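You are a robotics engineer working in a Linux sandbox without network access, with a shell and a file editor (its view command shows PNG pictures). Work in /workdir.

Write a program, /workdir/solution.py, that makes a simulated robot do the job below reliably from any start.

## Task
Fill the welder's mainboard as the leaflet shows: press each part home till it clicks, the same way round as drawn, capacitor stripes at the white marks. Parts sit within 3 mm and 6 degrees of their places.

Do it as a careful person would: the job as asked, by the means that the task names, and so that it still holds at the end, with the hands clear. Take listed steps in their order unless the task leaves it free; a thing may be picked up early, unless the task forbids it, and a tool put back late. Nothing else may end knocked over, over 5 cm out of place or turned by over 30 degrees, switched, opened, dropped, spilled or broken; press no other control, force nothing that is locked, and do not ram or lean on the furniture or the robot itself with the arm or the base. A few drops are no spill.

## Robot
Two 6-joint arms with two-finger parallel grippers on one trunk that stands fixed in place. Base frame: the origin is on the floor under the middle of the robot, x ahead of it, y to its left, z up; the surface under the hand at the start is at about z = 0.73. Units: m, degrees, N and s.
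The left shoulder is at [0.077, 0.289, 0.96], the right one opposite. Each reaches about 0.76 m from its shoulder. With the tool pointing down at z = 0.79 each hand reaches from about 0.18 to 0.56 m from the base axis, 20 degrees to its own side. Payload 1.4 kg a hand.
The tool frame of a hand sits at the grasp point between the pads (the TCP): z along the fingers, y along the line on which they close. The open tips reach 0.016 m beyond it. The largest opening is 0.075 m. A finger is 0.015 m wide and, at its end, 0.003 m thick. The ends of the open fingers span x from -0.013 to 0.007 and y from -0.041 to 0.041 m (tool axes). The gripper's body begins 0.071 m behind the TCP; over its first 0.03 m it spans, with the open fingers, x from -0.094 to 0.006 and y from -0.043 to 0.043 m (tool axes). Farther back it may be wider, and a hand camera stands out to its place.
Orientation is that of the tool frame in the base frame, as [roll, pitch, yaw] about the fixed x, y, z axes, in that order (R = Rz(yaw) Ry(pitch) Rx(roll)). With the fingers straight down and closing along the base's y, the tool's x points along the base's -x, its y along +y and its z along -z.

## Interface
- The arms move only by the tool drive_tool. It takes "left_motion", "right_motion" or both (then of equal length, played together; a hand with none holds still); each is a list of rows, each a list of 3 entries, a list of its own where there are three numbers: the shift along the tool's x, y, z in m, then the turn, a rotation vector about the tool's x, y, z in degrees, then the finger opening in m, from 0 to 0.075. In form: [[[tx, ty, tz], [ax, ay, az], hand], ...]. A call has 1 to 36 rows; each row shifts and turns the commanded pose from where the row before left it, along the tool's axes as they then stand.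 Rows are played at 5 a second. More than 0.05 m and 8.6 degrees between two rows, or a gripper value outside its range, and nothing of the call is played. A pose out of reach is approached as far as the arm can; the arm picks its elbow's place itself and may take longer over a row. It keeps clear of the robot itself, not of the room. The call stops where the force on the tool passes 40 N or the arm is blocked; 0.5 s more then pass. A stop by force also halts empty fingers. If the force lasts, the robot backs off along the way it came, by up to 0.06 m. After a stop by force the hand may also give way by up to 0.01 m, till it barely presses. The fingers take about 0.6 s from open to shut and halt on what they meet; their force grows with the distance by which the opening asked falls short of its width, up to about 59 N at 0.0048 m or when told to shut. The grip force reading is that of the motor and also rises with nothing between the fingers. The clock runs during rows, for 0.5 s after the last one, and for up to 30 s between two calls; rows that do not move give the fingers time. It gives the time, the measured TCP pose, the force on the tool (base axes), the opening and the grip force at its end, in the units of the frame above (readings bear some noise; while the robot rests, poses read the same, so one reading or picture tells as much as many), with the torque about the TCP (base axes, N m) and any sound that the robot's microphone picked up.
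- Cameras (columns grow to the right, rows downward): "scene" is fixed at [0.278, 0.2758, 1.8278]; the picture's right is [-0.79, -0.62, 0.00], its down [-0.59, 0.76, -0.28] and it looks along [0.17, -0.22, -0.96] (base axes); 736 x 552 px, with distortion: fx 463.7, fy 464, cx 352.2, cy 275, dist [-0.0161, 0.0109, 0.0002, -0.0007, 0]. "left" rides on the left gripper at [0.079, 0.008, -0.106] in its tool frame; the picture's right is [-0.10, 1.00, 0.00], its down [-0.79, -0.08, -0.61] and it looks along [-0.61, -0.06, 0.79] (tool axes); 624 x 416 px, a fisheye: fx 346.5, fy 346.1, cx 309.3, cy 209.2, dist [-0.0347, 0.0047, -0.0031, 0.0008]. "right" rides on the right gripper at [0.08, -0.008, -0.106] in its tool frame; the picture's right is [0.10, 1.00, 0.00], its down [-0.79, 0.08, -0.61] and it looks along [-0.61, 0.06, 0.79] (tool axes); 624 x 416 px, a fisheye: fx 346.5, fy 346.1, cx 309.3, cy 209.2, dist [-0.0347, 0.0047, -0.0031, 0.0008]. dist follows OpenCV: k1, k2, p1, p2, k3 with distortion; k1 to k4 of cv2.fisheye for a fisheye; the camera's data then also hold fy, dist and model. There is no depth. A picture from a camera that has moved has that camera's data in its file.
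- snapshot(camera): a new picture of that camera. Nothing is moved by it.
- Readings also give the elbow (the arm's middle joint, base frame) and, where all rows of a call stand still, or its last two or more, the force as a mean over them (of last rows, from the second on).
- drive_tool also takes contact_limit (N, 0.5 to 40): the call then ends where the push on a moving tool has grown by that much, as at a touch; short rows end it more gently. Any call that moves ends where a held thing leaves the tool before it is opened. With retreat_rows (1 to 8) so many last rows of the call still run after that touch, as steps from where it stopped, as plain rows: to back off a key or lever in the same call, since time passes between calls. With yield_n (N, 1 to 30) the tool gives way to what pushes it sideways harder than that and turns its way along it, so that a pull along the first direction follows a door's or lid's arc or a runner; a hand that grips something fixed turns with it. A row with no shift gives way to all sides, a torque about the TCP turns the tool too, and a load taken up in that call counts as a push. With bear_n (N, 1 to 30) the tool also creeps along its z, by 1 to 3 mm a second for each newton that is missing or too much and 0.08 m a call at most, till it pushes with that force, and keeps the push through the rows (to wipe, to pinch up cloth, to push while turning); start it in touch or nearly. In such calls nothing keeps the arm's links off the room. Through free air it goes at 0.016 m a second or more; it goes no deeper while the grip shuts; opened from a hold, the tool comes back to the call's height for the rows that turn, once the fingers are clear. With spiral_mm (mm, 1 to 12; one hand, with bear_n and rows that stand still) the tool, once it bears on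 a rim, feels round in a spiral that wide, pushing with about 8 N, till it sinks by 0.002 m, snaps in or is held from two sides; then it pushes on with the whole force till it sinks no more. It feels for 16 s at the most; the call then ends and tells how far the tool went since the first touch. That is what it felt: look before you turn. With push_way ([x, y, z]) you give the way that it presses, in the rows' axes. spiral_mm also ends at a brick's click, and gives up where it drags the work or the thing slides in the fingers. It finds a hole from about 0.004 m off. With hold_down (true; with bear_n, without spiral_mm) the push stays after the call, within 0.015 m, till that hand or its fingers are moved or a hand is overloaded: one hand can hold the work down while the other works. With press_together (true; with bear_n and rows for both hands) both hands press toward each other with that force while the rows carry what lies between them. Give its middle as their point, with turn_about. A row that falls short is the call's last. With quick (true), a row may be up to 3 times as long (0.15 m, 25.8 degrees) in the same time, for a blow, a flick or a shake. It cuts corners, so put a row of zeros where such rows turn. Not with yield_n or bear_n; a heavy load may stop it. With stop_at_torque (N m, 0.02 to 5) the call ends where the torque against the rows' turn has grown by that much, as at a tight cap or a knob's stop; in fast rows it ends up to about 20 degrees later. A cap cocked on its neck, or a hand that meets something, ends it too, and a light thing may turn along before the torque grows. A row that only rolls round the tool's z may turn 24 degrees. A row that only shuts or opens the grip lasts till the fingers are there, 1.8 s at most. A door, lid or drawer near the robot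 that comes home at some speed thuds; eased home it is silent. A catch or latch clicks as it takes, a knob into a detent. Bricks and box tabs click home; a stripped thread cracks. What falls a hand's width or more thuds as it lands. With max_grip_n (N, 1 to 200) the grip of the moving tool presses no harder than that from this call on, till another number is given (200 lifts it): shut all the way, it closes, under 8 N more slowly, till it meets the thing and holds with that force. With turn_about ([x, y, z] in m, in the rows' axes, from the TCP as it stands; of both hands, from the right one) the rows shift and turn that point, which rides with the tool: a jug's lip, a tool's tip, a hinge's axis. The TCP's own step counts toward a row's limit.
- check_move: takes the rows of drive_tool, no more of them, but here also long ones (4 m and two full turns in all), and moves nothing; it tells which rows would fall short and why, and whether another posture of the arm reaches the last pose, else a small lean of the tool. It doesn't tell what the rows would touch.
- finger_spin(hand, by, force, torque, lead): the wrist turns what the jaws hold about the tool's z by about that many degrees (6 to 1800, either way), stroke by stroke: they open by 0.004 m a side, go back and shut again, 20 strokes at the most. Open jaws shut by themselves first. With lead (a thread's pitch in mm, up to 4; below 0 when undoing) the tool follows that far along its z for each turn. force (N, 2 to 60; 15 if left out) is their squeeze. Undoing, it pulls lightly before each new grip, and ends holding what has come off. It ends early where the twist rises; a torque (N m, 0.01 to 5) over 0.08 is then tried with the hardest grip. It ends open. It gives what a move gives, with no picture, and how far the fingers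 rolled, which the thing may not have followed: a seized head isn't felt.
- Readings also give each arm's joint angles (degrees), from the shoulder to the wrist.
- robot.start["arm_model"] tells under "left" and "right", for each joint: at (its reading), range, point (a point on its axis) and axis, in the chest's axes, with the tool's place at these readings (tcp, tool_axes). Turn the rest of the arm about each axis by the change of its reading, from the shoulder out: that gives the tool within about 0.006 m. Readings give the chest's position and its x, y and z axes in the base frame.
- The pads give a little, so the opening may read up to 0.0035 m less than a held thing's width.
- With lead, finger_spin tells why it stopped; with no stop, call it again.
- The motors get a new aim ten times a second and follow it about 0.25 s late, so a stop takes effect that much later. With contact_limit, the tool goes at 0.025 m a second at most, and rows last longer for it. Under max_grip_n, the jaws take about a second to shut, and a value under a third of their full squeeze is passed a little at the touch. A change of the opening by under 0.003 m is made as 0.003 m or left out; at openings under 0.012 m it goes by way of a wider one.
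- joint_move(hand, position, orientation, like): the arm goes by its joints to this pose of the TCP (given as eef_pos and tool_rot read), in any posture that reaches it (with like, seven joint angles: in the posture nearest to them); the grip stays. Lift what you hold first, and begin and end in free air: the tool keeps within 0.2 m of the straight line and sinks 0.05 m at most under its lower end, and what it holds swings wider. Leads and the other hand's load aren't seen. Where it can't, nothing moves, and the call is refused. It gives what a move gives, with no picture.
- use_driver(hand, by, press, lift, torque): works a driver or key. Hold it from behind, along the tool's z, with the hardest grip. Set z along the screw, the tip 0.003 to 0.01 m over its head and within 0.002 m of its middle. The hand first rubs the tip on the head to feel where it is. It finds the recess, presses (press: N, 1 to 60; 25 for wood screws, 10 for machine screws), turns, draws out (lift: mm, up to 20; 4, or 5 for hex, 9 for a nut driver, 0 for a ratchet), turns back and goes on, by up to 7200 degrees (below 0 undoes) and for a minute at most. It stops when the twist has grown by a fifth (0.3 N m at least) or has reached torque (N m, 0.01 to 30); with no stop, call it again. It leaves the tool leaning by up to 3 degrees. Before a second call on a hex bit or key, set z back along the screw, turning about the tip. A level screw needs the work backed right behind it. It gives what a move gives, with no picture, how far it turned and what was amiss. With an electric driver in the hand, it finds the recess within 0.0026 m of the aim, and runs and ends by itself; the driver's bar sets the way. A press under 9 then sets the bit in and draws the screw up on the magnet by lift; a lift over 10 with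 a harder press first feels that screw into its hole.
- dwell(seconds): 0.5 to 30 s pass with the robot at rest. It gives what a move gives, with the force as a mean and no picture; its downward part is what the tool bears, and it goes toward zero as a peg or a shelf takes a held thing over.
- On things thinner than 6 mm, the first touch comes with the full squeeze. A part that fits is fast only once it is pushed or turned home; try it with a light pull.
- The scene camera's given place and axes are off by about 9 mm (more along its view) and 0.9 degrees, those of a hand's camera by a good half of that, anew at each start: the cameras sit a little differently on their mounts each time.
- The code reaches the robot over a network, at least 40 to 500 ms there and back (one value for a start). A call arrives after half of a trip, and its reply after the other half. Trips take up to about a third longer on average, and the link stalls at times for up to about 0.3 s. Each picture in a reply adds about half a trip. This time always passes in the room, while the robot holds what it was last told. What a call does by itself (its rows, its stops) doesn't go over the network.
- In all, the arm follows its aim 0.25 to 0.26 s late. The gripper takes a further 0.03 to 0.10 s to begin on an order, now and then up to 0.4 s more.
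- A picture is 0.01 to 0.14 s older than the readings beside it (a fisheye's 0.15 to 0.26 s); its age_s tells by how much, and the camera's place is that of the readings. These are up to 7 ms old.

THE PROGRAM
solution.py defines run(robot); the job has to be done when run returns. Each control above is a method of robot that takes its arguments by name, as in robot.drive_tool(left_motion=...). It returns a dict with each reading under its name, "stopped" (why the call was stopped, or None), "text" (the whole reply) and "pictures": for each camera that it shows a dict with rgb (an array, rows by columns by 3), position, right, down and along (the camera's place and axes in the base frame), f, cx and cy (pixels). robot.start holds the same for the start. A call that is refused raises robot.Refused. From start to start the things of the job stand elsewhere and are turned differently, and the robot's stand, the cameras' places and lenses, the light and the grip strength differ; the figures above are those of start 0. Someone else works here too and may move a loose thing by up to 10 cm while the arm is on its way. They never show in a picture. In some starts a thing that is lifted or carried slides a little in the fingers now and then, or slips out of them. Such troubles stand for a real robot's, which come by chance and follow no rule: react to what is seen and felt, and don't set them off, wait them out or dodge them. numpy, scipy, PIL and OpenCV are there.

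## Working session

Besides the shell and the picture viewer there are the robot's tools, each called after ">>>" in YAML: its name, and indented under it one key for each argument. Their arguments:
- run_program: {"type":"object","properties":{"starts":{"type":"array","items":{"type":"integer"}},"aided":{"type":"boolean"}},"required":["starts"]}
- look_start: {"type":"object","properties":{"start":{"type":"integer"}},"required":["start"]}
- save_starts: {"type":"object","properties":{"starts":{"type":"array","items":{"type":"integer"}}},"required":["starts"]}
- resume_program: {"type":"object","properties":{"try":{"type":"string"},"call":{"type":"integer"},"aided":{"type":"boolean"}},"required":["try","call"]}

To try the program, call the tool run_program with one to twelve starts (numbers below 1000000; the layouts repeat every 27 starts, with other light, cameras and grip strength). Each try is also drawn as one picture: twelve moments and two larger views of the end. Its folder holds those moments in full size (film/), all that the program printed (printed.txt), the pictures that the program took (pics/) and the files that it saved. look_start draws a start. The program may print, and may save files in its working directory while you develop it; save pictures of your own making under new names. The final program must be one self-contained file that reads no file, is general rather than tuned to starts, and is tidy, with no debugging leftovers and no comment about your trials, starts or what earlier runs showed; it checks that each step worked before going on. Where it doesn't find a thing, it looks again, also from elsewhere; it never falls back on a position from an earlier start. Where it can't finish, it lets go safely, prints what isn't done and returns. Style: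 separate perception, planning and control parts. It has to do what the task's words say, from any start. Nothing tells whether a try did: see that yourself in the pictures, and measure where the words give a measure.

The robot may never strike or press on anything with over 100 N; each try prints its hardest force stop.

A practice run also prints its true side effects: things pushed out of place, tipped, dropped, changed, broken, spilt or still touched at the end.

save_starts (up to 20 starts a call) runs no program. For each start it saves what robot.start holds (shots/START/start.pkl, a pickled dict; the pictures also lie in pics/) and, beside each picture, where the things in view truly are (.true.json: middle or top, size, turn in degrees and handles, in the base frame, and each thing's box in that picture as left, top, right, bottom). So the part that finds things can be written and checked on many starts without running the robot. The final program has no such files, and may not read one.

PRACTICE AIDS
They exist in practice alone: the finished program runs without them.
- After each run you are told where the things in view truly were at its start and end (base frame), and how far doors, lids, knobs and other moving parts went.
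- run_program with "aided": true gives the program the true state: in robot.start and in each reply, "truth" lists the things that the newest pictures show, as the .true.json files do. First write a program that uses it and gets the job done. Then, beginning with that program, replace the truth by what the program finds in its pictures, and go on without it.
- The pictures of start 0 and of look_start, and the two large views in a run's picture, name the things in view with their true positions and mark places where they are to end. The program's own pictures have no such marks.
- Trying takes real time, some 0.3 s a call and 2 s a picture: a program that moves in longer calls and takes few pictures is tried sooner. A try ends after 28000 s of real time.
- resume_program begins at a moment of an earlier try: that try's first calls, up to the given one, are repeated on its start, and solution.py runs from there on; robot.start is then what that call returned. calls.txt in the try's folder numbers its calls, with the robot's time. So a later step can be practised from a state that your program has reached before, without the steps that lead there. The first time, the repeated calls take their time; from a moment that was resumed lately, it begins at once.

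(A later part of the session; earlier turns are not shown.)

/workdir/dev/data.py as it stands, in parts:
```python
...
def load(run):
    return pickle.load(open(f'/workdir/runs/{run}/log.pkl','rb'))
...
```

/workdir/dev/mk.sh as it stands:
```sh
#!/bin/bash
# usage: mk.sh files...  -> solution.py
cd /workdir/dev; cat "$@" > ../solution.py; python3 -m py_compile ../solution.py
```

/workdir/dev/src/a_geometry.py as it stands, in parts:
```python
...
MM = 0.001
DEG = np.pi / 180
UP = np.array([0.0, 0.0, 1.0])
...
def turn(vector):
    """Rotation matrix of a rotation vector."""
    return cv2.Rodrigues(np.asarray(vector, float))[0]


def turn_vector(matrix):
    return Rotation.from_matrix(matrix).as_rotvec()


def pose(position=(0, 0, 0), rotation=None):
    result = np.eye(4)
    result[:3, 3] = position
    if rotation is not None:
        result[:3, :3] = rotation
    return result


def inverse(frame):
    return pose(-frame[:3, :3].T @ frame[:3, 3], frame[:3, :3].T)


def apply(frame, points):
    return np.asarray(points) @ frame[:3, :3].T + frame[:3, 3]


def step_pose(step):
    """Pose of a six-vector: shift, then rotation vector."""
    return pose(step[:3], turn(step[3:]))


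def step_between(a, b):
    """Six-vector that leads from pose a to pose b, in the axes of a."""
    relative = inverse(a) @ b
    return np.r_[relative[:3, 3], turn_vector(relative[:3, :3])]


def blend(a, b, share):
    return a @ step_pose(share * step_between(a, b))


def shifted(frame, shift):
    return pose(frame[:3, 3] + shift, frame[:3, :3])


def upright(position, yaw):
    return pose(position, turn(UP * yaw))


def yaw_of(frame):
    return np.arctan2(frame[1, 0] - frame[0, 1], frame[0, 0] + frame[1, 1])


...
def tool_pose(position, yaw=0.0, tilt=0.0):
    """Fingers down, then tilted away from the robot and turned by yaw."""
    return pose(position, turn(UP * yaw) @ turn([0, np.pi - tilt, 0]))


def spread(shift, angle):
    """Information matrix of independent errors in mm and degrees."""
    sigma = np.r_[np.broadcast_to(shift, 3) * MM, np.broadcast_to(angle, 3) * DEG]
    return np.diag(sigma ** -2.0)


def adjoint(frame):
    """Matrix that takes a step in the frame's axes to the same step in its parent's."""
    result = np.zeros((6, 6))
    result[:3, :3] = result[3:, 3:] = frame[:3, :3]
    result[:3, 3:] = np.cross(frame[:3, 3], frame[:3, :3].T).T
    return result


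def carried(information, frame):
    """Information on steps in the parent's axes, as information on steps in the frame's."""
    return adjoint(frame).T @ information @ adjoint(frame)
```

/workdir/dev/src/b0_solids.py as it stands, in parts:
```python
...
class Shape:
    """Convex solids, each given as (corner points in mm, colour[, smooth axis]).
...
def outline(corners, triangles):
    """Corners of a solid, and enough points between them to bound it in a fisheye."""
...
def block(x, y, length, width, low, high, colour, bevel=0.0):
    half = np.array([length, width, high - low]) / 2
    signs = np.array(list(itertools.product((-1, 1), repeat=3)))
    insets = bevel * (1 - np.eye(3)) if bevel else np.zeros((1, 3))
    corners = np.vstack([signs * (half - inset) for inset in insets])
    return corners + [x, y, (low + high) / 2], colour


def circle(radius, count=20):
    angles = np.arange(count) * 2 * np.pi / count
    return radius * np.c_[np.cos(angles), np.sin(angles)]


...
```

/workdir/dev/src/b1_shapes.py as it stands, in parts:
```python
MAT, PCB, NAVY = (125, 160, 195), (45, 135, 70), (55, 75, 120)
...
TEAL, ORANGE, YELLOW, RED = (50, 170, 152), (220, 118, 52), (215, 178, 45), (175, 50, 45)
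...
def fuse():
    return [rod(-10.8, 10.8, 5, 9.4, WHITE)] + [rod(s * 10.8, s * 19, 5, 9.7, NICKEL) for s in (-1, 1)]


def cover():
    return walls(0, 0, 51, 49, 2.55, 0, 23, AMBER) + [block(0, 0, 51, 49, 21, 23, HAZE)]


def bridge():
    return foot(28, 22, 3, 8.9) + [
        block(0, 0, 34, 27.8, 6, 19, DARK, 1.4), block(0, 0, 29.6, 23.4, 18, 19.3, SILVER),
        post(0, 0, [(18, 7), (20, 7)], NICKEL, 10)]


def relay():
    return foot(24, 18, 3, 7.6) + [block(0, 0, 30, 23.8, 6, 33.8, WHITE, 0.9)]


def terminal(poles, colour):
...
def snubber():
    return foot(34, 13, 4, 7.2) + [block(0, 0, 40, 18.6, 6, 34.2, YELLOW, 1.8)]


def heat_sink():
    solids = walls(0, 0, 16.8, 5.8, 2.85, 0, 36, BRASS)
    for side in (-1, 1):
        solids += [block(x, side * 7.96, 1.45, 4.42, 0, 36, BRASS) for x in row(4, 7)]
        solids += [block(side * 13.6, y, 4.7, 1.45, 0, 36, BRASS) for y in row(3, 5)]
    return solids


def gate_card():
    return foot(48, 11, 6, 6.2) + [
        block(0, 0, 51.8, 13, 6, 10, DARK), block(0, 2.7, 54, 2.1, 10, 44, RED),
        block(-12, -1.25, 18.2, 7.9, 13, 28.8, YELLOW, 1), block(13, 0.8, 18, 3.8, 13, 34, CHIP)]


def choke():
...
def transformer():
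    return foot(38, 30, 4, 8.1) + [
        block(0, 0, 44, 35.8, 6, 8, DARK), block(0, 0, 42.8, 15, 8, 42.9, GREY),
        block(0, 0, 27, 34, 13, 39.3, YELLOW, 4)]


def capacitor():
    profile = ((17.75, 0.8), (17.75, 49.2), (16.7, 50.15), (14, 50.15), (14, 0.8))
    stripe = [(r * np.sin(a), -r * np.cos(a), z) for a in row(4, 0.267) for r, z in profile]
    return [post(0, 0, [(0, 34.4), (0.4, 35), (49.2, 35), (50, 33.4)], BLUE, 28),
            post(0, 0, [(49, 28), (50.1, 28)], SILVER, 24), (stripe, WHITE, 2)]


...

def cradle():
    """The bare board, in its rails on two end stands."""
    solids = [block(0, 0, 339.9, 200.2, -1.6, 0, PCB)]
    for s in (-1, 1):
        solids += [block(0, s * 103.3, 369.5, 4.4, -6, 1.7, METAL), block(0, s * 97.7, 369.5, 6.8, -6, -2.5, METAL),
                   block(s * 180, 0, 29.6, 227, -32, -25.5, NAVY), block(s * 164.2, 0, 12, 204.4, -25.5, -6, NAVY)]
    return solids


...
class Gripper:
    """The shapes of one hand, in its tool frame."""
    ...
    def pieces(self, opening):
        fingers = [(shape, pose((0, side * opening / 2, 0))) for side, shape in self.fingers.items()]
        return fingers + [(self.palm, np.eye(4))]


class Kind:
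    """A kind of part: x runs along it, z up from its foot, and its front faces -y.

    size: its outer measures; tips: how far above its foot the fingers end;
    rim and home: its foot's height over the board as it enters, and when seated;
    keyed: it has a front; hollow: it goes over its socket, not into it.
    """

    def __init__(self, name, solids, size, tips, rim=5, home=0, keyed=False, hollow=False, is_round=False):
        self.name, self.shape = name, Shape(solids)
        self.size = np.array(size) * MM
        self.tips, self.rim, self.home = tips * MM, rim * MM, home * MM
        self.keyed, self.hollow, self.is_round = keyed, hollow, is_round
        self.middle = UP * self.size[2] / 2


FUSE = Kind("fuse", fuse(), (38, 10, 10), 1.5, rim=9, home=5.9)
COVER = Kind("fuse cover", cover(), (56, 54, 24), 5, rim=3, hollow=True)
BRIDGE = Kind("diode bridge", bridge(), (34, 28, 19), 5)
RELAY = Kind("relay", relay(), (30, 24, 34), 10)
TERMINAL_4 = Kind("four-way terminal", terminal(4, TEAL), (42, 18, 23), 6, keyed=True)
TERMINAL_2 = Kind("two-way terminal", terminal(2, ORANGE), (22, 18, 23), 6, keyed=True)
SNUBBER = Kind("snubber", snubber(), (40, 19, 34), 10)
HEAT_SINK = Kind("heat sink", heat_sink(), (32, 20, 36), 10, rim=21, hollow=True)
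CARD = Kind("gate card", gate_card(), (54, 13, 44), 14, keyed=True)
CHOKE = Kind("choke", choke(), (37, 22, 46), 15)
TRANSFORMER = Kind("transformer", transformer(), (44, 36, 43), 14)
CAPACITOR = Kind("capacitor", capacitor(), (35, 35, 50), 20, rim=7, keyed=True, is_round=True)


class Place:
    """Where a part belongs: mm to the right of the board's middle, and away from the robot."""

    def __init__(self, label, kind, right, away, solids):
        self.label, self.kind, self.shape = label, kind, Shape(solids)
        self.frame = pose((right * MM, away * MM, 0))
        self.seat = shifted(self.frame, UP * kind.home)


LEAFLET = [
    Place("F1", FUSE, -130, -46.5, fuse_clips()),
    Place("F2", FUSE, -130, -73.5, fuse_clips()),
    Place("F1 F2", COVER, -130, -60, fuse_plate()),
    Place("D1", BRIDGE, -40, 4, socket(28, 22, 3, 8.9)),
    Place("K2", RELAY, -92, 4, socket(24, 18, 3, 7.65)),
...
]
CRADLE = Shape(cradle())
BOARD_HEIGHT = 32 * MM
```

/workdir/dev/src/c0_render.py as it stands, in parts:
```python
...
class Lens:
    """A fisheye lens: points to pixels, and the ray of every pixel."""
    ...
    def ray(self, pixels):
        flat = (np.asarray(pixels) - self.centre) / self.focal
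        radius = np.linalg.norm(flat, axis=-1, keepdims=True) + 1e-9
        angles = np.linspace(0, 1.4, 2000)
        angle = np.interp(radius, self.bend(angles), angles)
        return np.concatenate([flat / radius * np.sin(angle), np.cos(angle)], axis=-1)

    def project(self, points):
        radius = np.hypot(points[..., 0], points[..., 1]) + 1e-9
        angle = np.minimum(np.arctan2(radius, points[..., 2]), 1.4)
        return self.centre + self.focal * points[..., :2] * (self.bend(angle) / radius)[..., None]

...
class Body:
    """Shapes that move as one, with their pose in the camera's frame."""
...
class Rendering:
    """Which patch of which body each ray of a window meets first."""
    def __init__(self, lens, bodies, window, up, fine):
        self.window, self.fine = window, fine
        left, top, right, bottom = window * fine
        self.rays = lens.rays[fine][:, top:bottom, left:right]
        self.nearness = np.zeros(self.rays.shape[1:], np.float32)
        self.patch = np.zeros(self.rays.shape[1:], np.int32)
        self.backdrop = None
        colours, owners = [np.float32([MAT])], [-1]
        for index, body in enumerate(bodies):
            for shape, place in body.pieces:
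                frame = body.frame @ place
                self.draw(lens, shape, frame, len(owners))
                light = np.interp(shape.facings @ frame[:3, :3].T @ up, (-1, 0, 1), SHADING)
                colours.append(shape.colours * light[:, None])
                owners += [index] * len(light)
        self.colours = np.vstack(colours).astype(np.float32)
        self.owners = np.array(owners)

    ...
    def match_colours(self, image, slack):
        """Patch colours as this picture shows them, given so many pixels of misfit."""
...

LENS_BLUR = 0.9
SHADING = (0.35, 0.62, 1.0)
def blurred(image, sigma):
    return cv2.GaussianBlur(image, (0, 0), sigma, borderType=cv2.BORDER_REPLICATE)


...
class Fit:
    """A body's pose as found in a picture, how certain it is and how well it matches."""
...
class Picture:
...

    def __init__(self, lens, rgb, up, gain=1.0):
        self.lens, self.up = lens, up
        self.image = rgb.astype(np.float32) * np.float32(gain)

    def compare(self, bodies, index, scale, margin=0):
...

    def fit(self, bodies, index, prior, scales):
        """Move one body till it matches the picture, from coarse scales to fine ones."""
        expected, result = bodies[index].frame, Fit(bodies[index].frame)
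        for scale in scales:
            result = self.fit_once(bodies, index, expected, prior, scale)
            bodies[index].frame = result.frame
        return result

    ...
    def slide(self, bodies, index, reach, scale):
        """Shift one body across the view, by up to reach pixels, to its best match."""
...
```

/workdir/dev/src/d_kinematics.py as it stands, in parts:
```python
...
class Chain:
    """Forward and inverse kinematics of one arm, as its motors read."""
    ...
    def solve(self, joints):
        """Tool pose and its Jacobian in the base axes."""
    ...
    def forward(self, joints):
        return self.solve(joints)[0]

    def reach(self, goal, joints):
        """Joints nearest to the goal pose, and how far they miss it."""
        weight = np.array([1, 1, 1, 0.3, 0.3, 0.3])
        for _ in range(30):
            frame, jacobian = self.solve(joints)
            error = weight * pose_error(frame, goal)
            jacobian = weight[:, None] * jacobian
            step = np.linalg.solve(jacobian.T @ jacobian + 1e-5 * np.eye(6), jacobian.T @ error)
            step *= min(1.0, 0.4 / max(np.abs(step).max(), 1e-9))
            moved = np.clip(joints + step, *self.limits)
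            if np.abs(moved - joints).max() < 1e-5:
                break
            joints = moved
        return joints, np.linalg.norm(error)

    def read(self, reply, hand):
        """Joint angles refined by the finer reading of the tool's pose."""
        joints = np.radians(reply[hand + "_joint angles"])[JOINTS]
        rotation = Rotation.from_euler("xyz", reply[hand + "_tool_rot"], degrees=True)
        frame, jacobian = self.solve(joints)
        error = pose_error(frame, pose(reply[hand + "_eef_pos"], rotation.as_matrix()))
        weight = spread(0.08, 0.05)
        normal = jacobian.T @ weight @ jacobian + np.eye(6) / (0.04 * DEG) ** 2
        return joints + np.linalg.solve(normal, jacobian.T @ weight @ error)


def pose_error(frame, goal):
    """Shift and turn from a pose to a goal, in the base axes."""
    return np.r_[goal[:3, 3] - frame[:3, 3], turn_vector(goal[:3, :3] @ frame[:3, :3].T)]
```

```bash
cd /workdir/dev; python3 - <<'E'
s=open('src/b1_shapes.py').read()
a=s.index('class Kind:'); b=s.index('class Place:')
s=s[:a]+'''class Kind:
    """A kind of part: x runs along it, z up from its foot, and its front faces -y.

    size: its outer measures. pinch: y and z of the point to hold it by.
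    tips: how far above its foot the fingers end.
    rim, home: its foot's height over the board as it enters, and when seated.
    keyed: it has a front. hollow: it goes over its socket, not into it.
    """

    def __init__(self, name, solids, size, pinch, tips, rim=5, home=0, keyed=False, hollow=False):
        self.name, self.shape = name, Shape(solids)
        self.size, self.pinch = np.array(size) * MM, np.r_[0, pinch] * MM
        self.tips, self.rim, self.home = tips * MM, rim * MM, home * MM
        self.keyed, self.hollow = keyed, hollow
        self.middle = UP * self.size[2] / 2


FUSE = Kind("fuse", fuse(), (38, 10, 10), (0, 5), 1, rim=9, home=5.9)
COVER = Kind("fuse cover", cover(), (56, 54, 24), (0, 14), 5, rim=3, hollow=True)
BRIDGE = Kind("diode bridge", bridge(), (34, 28, 19), (0, 12), 4)
RELAY = Kind("relay", relay(), (30, 24, 34), (0, 21), 10)
TERMINAL_4 = Kind("four-way terminal", terminal(4, TEAL), (42, 18, 23), (0, 15), 5, keyed=True)
TERMINAL_2 = Kind("two-way terminal", terminal(2, ORANGE), (22, 18, 23), (0, 15), 5, keyed=True)
SNUBBER = Kind("snubber", snubber(), (40, 19, 34), (0, 21), 10)
HEAT_SINK = Kind("heat sink", heat_sink(), (32, 20, 36), (0, 22), 10, rim=21, hollow=True)
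CARD = Kind("gate card", gate_card(), (54, 13, 44), (2.7, 25), 13, keyed=True)
CHOKE = Kind("choke", choke(), (37, 22, 46), (0, 28), 15)
TRANSFORMER = Kind("transformer", transformer(), (44, 36, 43), (0, 25), 13)
CAPACITOR = Kind("capacitor", capacitor(), (35, 35, 50), (0, 32), 20, rim=7, keyed=True)


'''+s[b:]
s=s.replace('''def cradle():
    """The bare board, in its rails on two end stands."""
    solids = [block(0, 0, 339.9, 200.2, -1.6, 0, PCB)]
''','''def cradle():
    """The rails and end stands that hold the board."""
    solids = []
''').replace('CRADLE = Shape(cradle())','BARE_BOARD = Shape([block(0, 0, 339.9, 200.2, -1.6, 0, PCB)])\nCRADLE = Shape(cradle())')
s+='KINDS = list(dict.fromkeys(place.kind for place in LEAFLET))\n'
open('src/b1_shapes.py','w').write(s)
s=open('src/c0_render.py').read()
s=s.replace('LENS_BLUR = 0.9','LENS_BLUR = 0.85')
s=s.replace('''        colours, owners = [np.float32([MAT])], [-1]
''','''        paints, lights, owners = [np.float32([MAT])], [[1.0]], [-1]
''').replace('''                light = np.interp(shape.facings @ frame[:3, :3].T @ up, (-1, 0, 1), SHADING)
                colours.append(shape.colours * light[:, None])
                owners += [index] * len(light)
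        self.colours = np.vstack(colours).astype(np.float32)
''','''                paints.append(shape.colours)
                lights.append(np.interp(shape.facings @ frame[:3, :3].T @ up, (-1, 0, 1), SHADING))
                owners += [index] * len(shape.colours)
        self.paints = np.vstack(paints)
        self.colours = (self.paints * np.concatenate(lights)[:, None]).astype(np.float32)
''').replace('''    def __init__(self, lens, rgb, up, gain=1.0):
        self.lens, self.up = lens, up
        self.image = rgb.astype(np.float32) * np.float32(gain)
''','''    def __init__(self, lens, rgb, up):
        self.lens, self.up = lens, up
        self.image = rgb.astype(np.float32)
''')
open('src/c0_render.py','w').write(s)
E
cat > src/c1_view.py <<'E'


HERE = np.eye(4)
TABLE = 0.73
WORK_AREA = np.array([[0.24, -0.62], [0.72, 0.62]])
UNLIKE = 9.0


class Item:
    """A loose part and where it was last seen."""

    def __init__(self, kind, frame, merit=0.0):
        self.kind, self.frame, self.merit = kind, frame, merit

    def centre(self):
        return apply(self.frame, self.kind.middle)


class Scene:
    """What is known of the board and its parts."""

    def __init__(self):
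        self.board = None
        self.filled = []
        self.loose = []

    def table(self):
        return TABLE if self.board is None else self.board[2, 3] - BOARD_HEIGHT

    def board_pieces(self):
        return ([(BARE_BOARD, HERE)] + [(place.shape, place.frame) for place in LEAFLET]
                + [(place.kind.shape, place.seat) for place in self.filled])


def tones(image):
    return np.log(np.asarray(image, np.float32) + 30)


def mismatch(seen, expected, shade, tint):
    """How unlike two colours are, given their leeway in brightness and in hue."""
    difference = tones(seen) - tones(expected)
    light = difference.mean(axis=-1)
    hue = ((difference - light[..., None]) ** 2).sum(axis=-1)
    return np.minimum((light / shade) ** 2 + hue / tint ** 2, UNLIKE)


def surface(image, region, colour):
    """A plain surface's colour across the picture, continued under what lies on it."""
    small = cv2.resize(image, None, fx=0.25, fy=0.25, interpolation=cv2.INTER_AREA)
    region = cv2.resize(np.float32(region), None, fx=0.25, fy=0.25, interpolation=cv2.INTER_AREA) > 0.99
    plain = np.float32(colour)
    for shade, tint, reach in ((0.3, 0.07, 10), (0.16, 0.05, 6), (0.13, 0.04, 4), (0.12, 0.035, 3)):
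        weight = np.float32(region * (1 - mismatch(small, plain, shade, tint) / UNLIKE) ** 2 + 1e-6)
        stack = np.dstack([small * weight[..., None], weight])
        stack = blurred(stack, reach) + 0.01 * blurred(stack, 4 * reach)
        plain = stack[..., :3] / stack[..., 3:]
    return cv2.resize(plain, image.shape[1::-1])


class View(Picture):
    """A hand camera's picture with its place in the room."""

    def __init__(self, lens, rgb, tool, mount, hand_pieces):
        self.camera, self.mount = tool @ inverse(mount), mount
        super().__init__(lens, rgb, self.camera[2, :3])
        self.hand = Body(hand_pieces, mount)
        self.whole = np.r_[0, 0, lens.size]
        self.balance()

    def balance(self):
        """Scale the colours so that the mat has its usual one."""
        image = self.image[::4, ::4]
        red, green, blue = np.moveaxis(image, -1, 0)
        mat = (blue > 1.15 * red) & (blue > green) & (green > 0.72 * blue) & (blue > 80) & (blue < 250)
        if mat.sum() > 200:
            self.image *= np.float32(MAT) / np.median(image[mat], axis=0)

    def body(self, pieces, frame):
        return Body(pieces, inverse(self.camera) @ frame)

    def part(self, item):
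        return self.body([(item.kind.shape, HERE)], item.frame)

    def fixtures(self, scene):
        return [self.body(scene.board_pieces(), scene.board), self.body([(CRADLE, HERE)], scene.board), self.hand]

    def scenery(self, scene, without=None):
        return self.fixtures(scene) + [self.part(item) for item in scene.loose if item is not without]

    def ground(self, pixels, height):
        """Where the rays through these pixels meet a level plane."""
        rays = self.lens.ray(pixels) @ self.camera[:3, :3].T
        return self.camera[:3, 3] + rays * (height - self.camera[2, 3]) / np.minimum(rays[..., 2:], -0.05)

    def pixel(self, point):
        return self.lens.project(apply(inverse(self.camera), point))

    def exposure(self, body, others):
        """The share of a body that is in the picture and not hidden."""
        pixels = self.lens.project(body.points())
        window = self.lens.window(body.points(), 1)
        if (window[2:] - window[:2]).min() < 4:
            return 0.0
        shown, alone = (Rendering(self.lens, bodies, window, self.up, 1).mask(0).sum()
                        for bodies in ([body] + others, [body]))
        return shown / max(alone, 1) * ((pixels > 0) & (pixels < self.lens.size)).all(axis=1).mean()

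    def find_mount(self, expected, prior):
        """Where the tool truly sits before the camera, from the fingers' outline."""
        fits = []
        for depth in (-7 * MM, 0, 7 * MM):
            bodies = [Body(self.hand.pieces, shifted(self.mount, UP * depth))]
            self.slide(bodies, 0, 24, 3)
            fits.append(self.fit(bodies, 0, prior, (6, 4, 3, 3, 2, 2, 1.5, 1, 1), expected))
        return max(fits, key=lambda fit: fit.likeness)

    def guess_board(self):
        """The board's rough pose, from the green in the picture."""
        red, green, blue = np.moveaxis(blurred(self.image, 1.5), -1, 0)
        pixels = np.argwhere((green > 1.25 * red) & (green > 1.25 * blue) & (green > 60))[:, ::-1]
        points = self.ground(pixels, TABLE + BOARD_HEIGHT)[:, :2]
        points = points[((points > WORK_AREA[0]) & (points < WORK_AREA[1])).all(axis=1)]
        if len(points) < 2000:
            return None
        points = points[np.linalg.norm((points - np.median(points, axis=0)) / [0.16, 0.28], axis=1) < 1]
        centre, _, angle = cv2.minAreaRect(np.float32(points))
        return upright((*centre, TABLE + BOARD_HEIGHT), ((angle + 45) % 90 - 135) * DEG)

    def fit_board(self, scene, rough=False, extra=()):
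        """The board's pose before the camera."""
        bodies = self.scenery(scene) + list(extra)
        if rough:
            whole = [Body(bodies[0].pieces + bodies[1].pieces, bodies[0].frame), self.hand]
            self.slide(whole, 0, 60, 5)
            bodies[0].frame = self.fit(whole, 0, spread(20, 5), (8, 6, 4, 3)).frame
        for scale in (3, 1.8, 1):
            bodies[1].frame = bodies[0].frame
            fit = self.fit(bodies, 0, spread(5, 1.5), (scale,))
        return fit

    def fit_item(self, item, others, prior, reach=0, scales=(4, 2.5, 1.5, 1)):
        """A part's pose in the room; the prior is in the room's axes."""
        bodies = [self.part(item)] + others
        if reach:
            self.slide(bodies, 0, reach, 2.5)
            self.keep_height(bodies[0], item)
        fit = self.fit(bodies, 0, carried(prior, pose(rotation=item.frame[:3, :3])), scales)
        fit.frame = self.camera @ fit.frame
        return fit

    def keep_height(self, body, item):
        """Move a body along its ray, back to the item's height."""
        seen = apply(body.frame, item.kind.middle)
        share = (item.centre()[2] - self.camera[2, 3]) / min(self.camera[2, :3] @ seen, -0.02)
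        body.frame = shifted(body.frame, seen * (share - 1))


class Search:
    """Finds the loose parts in a view: what the known scene doesn't explain is matched to them."""

    def __init__(self, view, scene, known):
        self.view, self.scene = view, scene
        self.bodies = view.fixtures(scene) + [view.part(item) for item in known]
        self.novelty, self.open = self.unexplained()

    def unexplained(self):
        """How unlike the known scene each pixel is, and where a part could be seen."""
        view, image = self.view, self.view.image
        drawn = Rendering(view.lens, self.bodies, view.whole, view.up, 1)
        columns, rows = np.meshgrid(*map(np.arange, view.lens.size))
        points = view.ground(np.dstack([columns, rows]), self.scene.table() + 12 * MM)[..., :2]
        near = ((points > WORK_AREA[0]) & (points < WORK_AREA[1])).all(axis=-1)
        on_board = (drawn.paints == PCB).all(axis=1)[drawn.patch]
        on_mat = drawn.patch == 0
        expected = drawn.paint(drawn.match_colours(image, 1.5))
        novelty = mismatch(image, expected, 0.3, 0.1)
        for region, colour in ((on_mat, MAT), (on_board, PCB)):
            plain = surface(image, region & near, colour)
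            shadow = np.where(image.sum(axis=-1) < plain.sum(axis=-1), 0.17, 0.09)
            novelty[region] = mismatch(image, plain, shadow, 0.035 if colour == MAT else 0.07)[region]
        free = cv2.erode(np.uint8(on_mat | on_board), np.ones((5, 5), np.uint8)) > 0
        return novelty, free & near

    def items(self, poses):
        """Parts of these kinds, each in one of its given resting poses."""
        found, left = [], np.float32(self.open & (self.novelty > 0.6 * UNLIKE))
        for _ in range(40):
            _, strength, _, seed = cv2.minMaxLoc(blurred(left, 3.5) * left)
            if strength < 0.55:
                break
            item = self.explain(np.array(seed), poses)
            cv2.circle(left, seed, 7 if item else 12, 0, -1)
            if item:
                found.append(item)
                self.bodies.append(self.view.part(item))
                taken = Rendering(self.view.lens, self.bodies[-1:], self.view.whole, self.view.up, 1).mask(0)
                left[cv2.dilate(np.uint8(taken), np.ones((7, 7), np.uint8)) > 0] = 0
        return found

    def explain(self, seed, poses):
        """The part that best accounts for the pixels round a seed."""
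        guesses = {}
        for kind, frames in poses.items():
            trials = [self.placed(kind, frame, seed) for frame in frames]
            guesses[kind] = sorted(trials, key=lambda item: -item.merit)[:2]
        leading = sorted(guesses.values(), key=lambda pair: -pair[0].merit)[:3]
        fitted = [self.refined(item) for pair in leading for item in pair if item.merit > 0]
        best = max(fitted, key=lambda item: item.merit, default=None)
        return best if best and best.merit > 0 else None

    def placed(self, kind, frame, seed):
        """A part in this attitude, moved round the seed to where its colours match best."""
        view = self.view
        height = apply(frame, kind.middle)[2]
        item = Item(kind, shifted(frame, view.ground(seed, height) - apply(frame, kind.middle)))
        body = view.part(item)
        reach = int(0.4 * np.ptp(view.lens.project(body.points()), axis=0).max()) + 2
        gains = self.gains(body, reach)
        _, item.merit, _, best = cv2.minMaxLoc(gains)
        item.frame = shifted(item.frame, view.ground(seed + best - reach, height) - item.centre())
        return item

    def gains(self, body, reach):
        """How much better than the known scene a body explains the picture, at each shift."""
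        view = self.view
        window = view.lens.window(body.points(), 1)
        total = np.zeros((2 * reach + 1,) * 2, np.float32)
        if (window[2:] - window[:2]).min() < 4:
            return total
        drawn = Rendering(view.lens, [body], window, view.up, 1)
        size, middle = tuple(window[2:] - window[:2] + 2 * reach), tuple((window[2:] + window[:2] - 1) / 2)
        image, novelty = (cv2.getRectSubPix(np.float32(layer), size, middle)
                          for layer in (view.image, self.novelty))
        paints, classes = np.unique(drawn.paints, axis=0, return_inverse=True)
        for index, paint in enumerate(paints):
            mask = np.float32((classes.ravel()[drawn.patch] == index) & (drawn.patch > 0))
            if mask.any():
                gain = novelty - mismatch(image, 0.75 * paint, 0.3, 0.11) - 1
                total += cv2.matchTemplate(np.float32(gain), mask, cv2.TM_CCORR)
        return total / UNLIKE

    def refined(self, item):
        """The item fitted to the picture; its merit is the area that it explains, by how well."""
        fit = self.view.fit_item(item, self.bodies, spread((8, 8, 2.5), (1, 1, 20)), scales=(2.5, 1.5, 1))
        item = Item(item.kind, fit.frame)
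        size = (np.linalg.norm(item.centre() - self.view.camera[:3, 3]) / MM / self.view.lens.focal[0]) ** 2
        item.merit = self.gains(self.view.part(item), 0)[0, 0] * size * max(fit.likeness - 0.5, 0) ** 2
        item.likeness = fit.likeness
        return item


def standing_poses(kinds, table):
    """Upright poses in which the parts are laid out."""
    return {kind: [upright(UP * table, (yaw - 90) * DEG) for yaw in (-36, -12, 12, 36)] for kind in kinds}
E
python3 - <<'E'
s=open('/workdir/dev/src/c0_render.py').read()
s=s.replace('''    def fit(self, bodies, index, prior, scales):
        """Move one body till it matches the picture, from coarse scales to fine ones."""
        expected, result = bodies[index].frame, Fit(bodies[index].frame)
''','''    def fit(self, bodies, index, prior, scales, expected=None):
        """Move one body till it matches the picture, from coarse scales to fine ones."""
        expected = bodies[index].frame if expected is None else expected
''')
open('/workdir/dev/src/c0_render.py','w').write(s)
E
cat >> src/d_kinematics.py <<'E'


def read_pose(reply, hand):
    rotation = Rotation.from_euler("xyz", reply[hand + "_tool_rot"], degrees=True)
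    return pose(reply[hand + "_eef_pos"], rotation.as_matrix())


class Calibration:
    """Each arm's joint and tool offsets and the board's pose, filtered from sightings of the board."""

    def __init__(self, chains):
        self.chains = chains
        self.slots = {hand: np.arange(12) + 12 * k for k, hand in enumerate(chains)}
        self.state = np.zeros(30)
        arm = np.r_[np.array([1.5, 0.7, 0.7, 2, 2, 2]) * DEG, [1.5 * MM] * 2, 2.5 * MM, [0.3 * DEG] * 3]
        board = np.r_[0.1, 0.1, 6 * MM, 0.1 * DEG, 0.1 * DEG, 20 * DEG]
        self.covariance = np.diag(np.r_[arm, arm, board] ** 2)
        self.board = None

    def offsets(self, hand):
        values = self.state[self.slots[hand]]
        return values[:6], step_pose(values[6:])

    def tool(self, hand, links):
        """The true tool pose, and its Jacobian in the base axes."""
        joints, tip = self.offsets(hand)
        frame, jacobian = self.chains[hand].solve(links + joints)
        return frame @ tip, jacobian

    def reach(self, hand, goal, links):
        joints, tip = self.offsets(hand)
        reached, miss = self.chains[hand].reach(goal @ inverse(tip), links + joints)
        return reached - joints, miss

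    def sight(self, hand, links, seen, information):
        """Take in the board's pose as seen in the tool's frame; False if it can't be right."""
        if self.board is None:
            found = self.tool(hand, links)[0] @ seen
            self.board = upright((*found[:2, 3], TABLE + BOARD_HEIGHT), yaw_of(found))
        tool, jacobian = self.tool(hand, links)
        error = step_between(tool @ seen, self.board)
        lever = adjoint(inverse(seen))
        slope = np.zeros((6, 30))
        slope[:, self.slots[hand]] = -lever @ np.c_[adjoint(pose(rotation=tool[:3, :3].T)) @ jacobian, np.eye(6)]
        slope[:, 24:] = np.eye(6)
        noise = 4 * np.linalg.inv(information + spread(50, 20)) + lever @ np.linalg.inv(spread(0.7, 0.15)) @ lever.T
        weight = np.linalg.inv(slope @ self.covariance @ slope.T + noise)
        if error @ weight @ error > 100:
            return False
        gain = self.covariance @ slope.T @ weight
        step = -gain @ error
        self.state += step
        self.board = self.board @ step_pose(step[24:])
        self.covariance -= gain @ slope @ self.covariance
        return True
E
python3 - <<'E'
s=open('/workdir/dev/src/d_kinematics.py').read()
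s=s.replace('''        rotation = Rotation.from_euler("xyz", reply[hand + "_tool_rot"], degrees=True)
        frame, jacobian = self.solve(joints)
        error = pose_error(frame, pose(reply[hand + "_eef_pos"], rotation.as_matrix()))
''','''        frame, jacobian = self.solve(joints)
        error = pose_error(frame, read_pose(reply, hand))
''')
open('/workdir/dev/src/d_kinematics.py','w').write(s)
E
cat > src/f_control.py <<'E'


# ----------------------------------------------------------------- Control

WIDEST = 0.075
STIFFNESS = np.array([80.0, 80, 80, 10, 10, 10])
# How far a command must lead its link to drag it backward and forward.
FRICTION = np.radians([[-0.58, -2.25, -0.9, -1.3, -1.22, -0.94], [0.56, 1.75, 0.8, 1.15, 1.17, 0.94]])
# Play between motor and link, and the lead at which it is taken up.
PLAY = np.radians([[0.19, 0.08, 0, 0, 0.12, 0.09], [0.15, 1.6, 1, 1, 1, 0.85]])
SMALLEST_MOVE = np.radians([0.04, 0.04, 0.08, 0.06, 0.06, 0.1])


class Arm:
    """One arm, moved joint by joint with its friction made up for."""

    def __init__(self, robot, hand, calibration):
        self.robot, self.hand, self.calibration = robot, hand, calibration
        self.chain = calibration.chains[hand]
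        self.friction = FRICTION.copy()
        self.jaw = WIDEST
        self.correction = np.eye(4)
        self.command = self.chain.read(robot.start, hand)
        self.aim = self.chain.forward(self.command)
        self.take(robot.start)

    def take(self, reply):
        self.reply = reply
        self.joints = self.chain.read(reply, self.hand)
        self.links = self.joints - PLAY[0] * np.clip((self.command - self.joints) / PLAY[1], -1, 1)
        self.opening = reply[self.hand + "_opening"]

    def tool(self, links=None):
        return self.correction @ self.calibration.tool(self.hand, self.links if links is None else links)[0]

    def jacobian(self, links, point):
        """How a point that rides with the tool moves and turns, in the base axes."""
        frame, jacobian = self.calibration.tool(self.hand, links)
        return adjoint(pose(-frame[:3, :3] @ point)) @ jacobian

    def reach(self, goal, links=None):
        return self.calibration.reach(self.hand, inverse(self.correction) @ goal,
                                      self.links if links is None else links)

    def jump(self, joints):
        """Let the arm find its own way to these joints; the command is then known exactly."""
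        frame = self.chain.forward(joints)
        position = frame[:3, 3].round(4)
        angles = Rotation.from_matrix(frame[:3, :3]).as_euler("xyz", degrees=True).round(1)
        like = np.insert(np.degrees(joints), 2, 0)
        self.robot.joint_move(hand=self.hand, position=position.tolist(), orientation=angles.tolist(),
                              like=like.round(1).tolist())
        self.aim = pose(position, Rotation.from_euler("xyz", angles, degrees=True).as_matrix())
        self.command = joints
        self.take(self.robot.dwell(seconds=0.6))

    def rows_to(self, command):
        """Rows that take the commanded pose to these joints, rounded as the robot rounds them."""
        goal, rows = self.chain.forward(command), []
        step = step_between(self.aim, goal)
        count = int(max(np.linalg.norm(step[:3]) / 0.047, np.linalg.norm(step[3:]) / (8 * DEG))) + 1
        for left in range(count, 0, -1):
            step = step_between(self.aim, goal) / left
            shift, angles = step[:3].round(4), np.degrees(step[3:]).round(2)
            self.aim = self.aim @ pose(shift, turn(np.radians(angles)))
            rows.append([shift.tolist(), angles.tolist(), round(float(self.jaw), 4)])
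        self.command = command
        return rows

    def play(self, commands):
        """Send joint commands, five a second; False if the robot cut them short."""
        rows = [entry for command in commands for entry in self.rows_to(command)]
        self.heard = ""
        for first in range(0, len(rows), 36):
            self.take(self.robot.drive_tool(**{self.hand + "_motion": rows[first:first + 36]}))
            self.heard += self.reply["text"]
            if self.reply["stopped"] or "out of reach" in self.reply["text"]:
                self.jump(self.joints)
                return False
        return True

    def lead(self, sides):
        return np.where(sides > 0, self.friction[1], self.friction[0])

    def slack(self, share=0.6):
        """A command under which no joint slips."""
        middle = self.friction.mean(axis=0)
        return self.links + middle + share * (np.clip(self.command - self.links, *self.friction) - middle)

    def follow(self, path, learn=True):
        """Take the links along a path of joint angles."""
        commands, resting = [], self.slack()
        held, sides, run = self.links, np.zeros(6), np.zeros(6)
        for links in path:
            move = links - held
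            moving = (np.abs(move) > SMALLEST_MOVE) | (move * sides > 0)
            turning = moving & (move * sides <= 0)
            sides = np.where(moving, np.sign(move), sides)
            if turning.any() and not commands:
                commands.append(np.where(turning, held + 0.85 * self.lead(sides), resting))
            run = np.where(turning, 0, run) + moving * np.abs(move)
            held = np.where(moving, links, held)
            commands.append(np.where(sides == 0, resting, held + self.lead(sides)))
        done = self.play(commands + commands[-1:])
        if done and learn:
            miss = np.clip(held - self.links, -0.6 * DEG, 0.6 * DEG) * (run > 0.5 * DEG)
            self.friction += 0.4 * miss * [sides < 0, sides > 0]
            self.friction = np.clip(self.friction, FRICTION - 0.9 * DEG, FRICTION + 0.9 * DEG)
        return done

    def glide(self, *legs):
        """Move the tool in straight lines; a leg is a goal pose and a step length."""
        path, links, start = [], self.links, self.tool()
        for goal, pace in legs:
            step = step_between(start, goal)
            count = int(max(np.linalg.norm(step[:3]), 0.3 * np.linalg.norm(step[3:])) / pace) + 2
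            for share in np.arange(1, count + 1) / count:
                links = self.reach(blend(start, goal, 0.4 * share + 0.3 * (1 - np.cos(np.pi * share))), links)[0]
                path.append(links)
            start = goal
        return self.follow(path)

    def set_jaw(self, opening):
        self.jaw = min(opening, WIDEST)
        return self.play([self.slack(0.85)] * 2)


class Eye:
    """A hand's camera."""

    def __init__(self, robot, arm):
        self.robot, self.arm, self.gripper = robot, arm, Gripper(arm.hand)
        data = robot.start["pictures"][arm.hand]
        self.lens = Lens(data)
        camera = pose(data["position"], np.array([data["right"], data["down"], data["along"]]).T)
        self.mount = inverse(pose(camera[:3, 3], turn(turn_vector(camera[:3, :3])))) @ read_pose(robot.start, arm.hand)
        self.mount_prior = carried(spread((2.8, 2.8, 5.5), 0.4), self.mount)
        self.settle_mount(self.view(data))

    def view(self, data):
        return View(self.lens, data["rgb"], self.arm.tool(), self.mount, self.gripper.pieces(self.arm.opening))

    def look(self):
        return self.view(self.robot.snapshot(camera=self.arm.hand)["pictures"][self.arm.hand])

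    def settle_mount(self, view):
        fit = view.find_mount(self.mount, self.mount_prior)
        if fit.likeness > 0.55:
            self.mount, self.mount_prior = fit.frame, self.mount_prior + 0.1 * fit.information
        return fit
E
cat > log.py <<'E'


import pickle as _pk, time as _time, traceback as _tb
_LOG=[]; _N=[0]
def note(tag,**k): _LOG.append((tag,_N[0],k))
class _Rec:
    def __init__(s,robot): s.r=robot; s.start=robot.start; s.Refused=robot.Refused
    def __getattr__(s,name):
        def call(**k):
            rep=getattr(s.r,name)(**k); _N[0]+=1
            note('call',name=name,args=k,reply={a:({c:{x:y for x,y in p.items() if x!='rgb'} for c,p in b.items()} if a=='pictures' and b else b) for a,b in rep.items()})
            return rep
        return call
_view=Eye.view
def _v(s,data):
    v=_view(s,data); v.n=_N[0]; note('view',hand=s.arm.hand,tool=s.arm.tool(),mount=s.mount,opening=s.arm.opening,links=s.arm.links,joints=s.arm.joints,command=s.arm.command); return v
Eye.view=_v
_run=run
def run(robot):
    t=_time.process_time()
    try: _run(_Rec(robot))
    finally:
        _pk.dump((robot.start,_LOG),open('log.pkl','wb')); print('cpu',round(_time.process_time()-t))
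E
cat > exp3.py <<'E'


def run(robot):
    H=('left','right'); cal=Calibration({h:Chain(robot.start,h) for h in H}); arms={h:Arm(robot,h,cal) for h in H}; eyes={h:Eye(robot,arms[h]) for h in H}; scene=Scene()
    sg=dict(left=1,right=-1)
    for h in H: arms[h].jump(arms[h].reach(tool_pose((.32,sg[h]*.46,.96)))[0])
    for h in H:
        a,e=arms[h],eyes[h]; a.jaw=0
        for k,(x,y,z,yaw,tilt) in enumerate(((.36,.20,.96,-22,14),(.50,.10,.92,0,15),(.50,.30,.94,0,8),(.49,.47,.94,0,8),(.34,.27,.95,0,0),(.33,.46,.95,0,0))):
            a.glide((tool_pose((x,sg[h]*y,z),sg[h]*yaw*DEG,tilt*DEG),.04)); v=e.look()
            if k==0:
                m=e.mount; f=e.settle_mount(v); print(h,'mount',f.likeness,step_between(m,e.mount)*1e3); v=View(v.lens,v.image,a.tool(),e.mount,v.hand.pieces); scene.board=v.guess_board(); print('guess',scene.board[:3,3],yaw_of(scene.board)/DEG)
            f=v.fit_board(scene,rough=k<3); d=step_between(v.camera@f.frame,scene.board)
            ok=f.likeness>.6 and cal.sight(h,a.links,inverse(e.mount)@f.frame,f.information); scene.board=cal.board
            print(h,k,round(f.likeness,2),f.support,ok,(d*np.repeat([1e3,57.3],3)).round(1),(pose_error(a.tool(),tool_pose((x,sg[h]*y,z),sg[h]*yaw*DEG,tilt*DEG))[:3]*1e3).round(1)); note('survey',hand=h,k=k)
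    print(cal.board[:3,3],yaw_of(cal.board)/DEG,np.degrees(cal.state[:6]).round(2),(cal.state[6:9]*1e3).round(1),np.degrees(cal.state[12:18]).round(2),(cal.state[18:21]*1e3).round(1))
    note('cal',state=cal.state,board=cal.board)
E
./mk.sh src/*.py exp3.py log.py; cat > fake.py <<'E'
import sys,pickle; sys.path.insert(0,'/workdir'); import solution as S, numpy as np
from scipy.spatial.transform import Rotation
st=pickle.load(open('/workdir/shots/0/start.pkl','rb'))
class R:
    Refused=ValueError; start=st
    def __getattr__(s,n): return lambda **k: st
import os; os.chdir('/tmp'); S.run(R())
E
OMP_NUM_THREADS=1 timeout 200 python3 fake.py 2>&1 | tail
```

```text
right mount 0.7392755 [ 0.02633047 -0.01902541  0.00829182  0.14668904  0.33833783 -0.43305984]
guess [ 0.48124769 -0.00876985  0.762     ] -87.02318716049194
right 0 0.88 6757 True [ 40.4 -20.9  17.1   2.6   0.1   0.7] [ 98.  275.   -2.1]
right 1 0.88 6741 True [ 2.1  2.   0.3 -0.  -0.2 -0.1] [239.3 376.2 -42.9]
right 2 0.88 6739 True [ 0.9  1.   0.2  0.  -0.1 -0. ] [239.7 176.5 -23.1]
right 3 0.88 6776 True [-1.6  2.2  1.7  0.2  0.2  0. ] [229.7   6.7 -23.2]
right 4 0.88 6761 True [ 0.2  0.7 -0.9 -0.  -0.1 -0. ] [ 79.4 206.3 -13.1]
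right 5 0.88 6767 True [ 0.1  0.6 -0.8 -0.  -0.  -0. ] [ 69.5  16.4 -13. ]
[0.52841454 0.02294369 0.7594065 ] -89.40267948001807 [-1.07  0.15  0.07  0.9  -0.36  2.73] [-0.1 -0.1 -0.2] [-1.05 -0.46 -0.3  -1.08 -1.66  0.62] [ 0.1  0.1 -0.3]
cpu 9
```

```bash
cd /workdir; ls dev dev/src; wc -l dev/src/*.py dev/*.py
```

```text
dev:
ba.pkl
ba.py
base_explore.py
boardP.pkl
boardviews.py
cam.py
data.py
errfit.py
exp1.py
exp2.py
exp3.py
fake.py
ff2.py
ff3.py
ff3.txt
fingerFR.pkl
fingerP.pkl
fingerP2.pkl
fitboard.py
fitboard.txt
fitfinger.py
fitparts.py
handm.py
he006.pkl
kin.py
leaf.py
lib.py
log.py
mk.sh
models.py
ortho.png
ortho.py
pairs.pkl
partP.pkl
partV.pkl
partm.py
partviews.py
partzoom.py
pfit.py
sfm.py
src

dev/src:
a_geometry.py
b0_solids.py
b1_shapes.py
c0_render.py
c1_view.py
d_kinematics.py
f_control.py
  104 dev/src/a_geometry.py
   82 dev/src/b0_solids.py
  216 dev/src/b1_shapes.py
  258 dev/src/c0_render.py
  254 dev/src/c1_view.py
  121 dev/src/d_kinematics.py
  150 dev/src/f_control.py
   47 dev/ba.py
    2 dev/base_explore.py
   26 dev/boardviews.py
   12 dev/cam.py
   19 dev/data.py
   33 dev/errfit.py
   70 dev/exp1.py
   60 dev/exp2.py
   17 dev/exp3.py
    7 dev/fake.py
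   17 dev/ff2.py
   11 dev/ff3.py
   31 dev/fitboard.py
   43 dev/fitfinger.py
   15 dev/fitparts.py
   11 dev/handm.py
   49 dev/kin.py
   16 dev/leaf.py
    4 dev/lib.py
   23 dev/log.py
   45 dev/models.py
   16 dev/ortho.py
   54 dev/partm.py
   34 dev/partviews.py
   16 dev/partzoom.py
   39 dev/pfit.py
   51 dev/sfm.py
 1953 total
```

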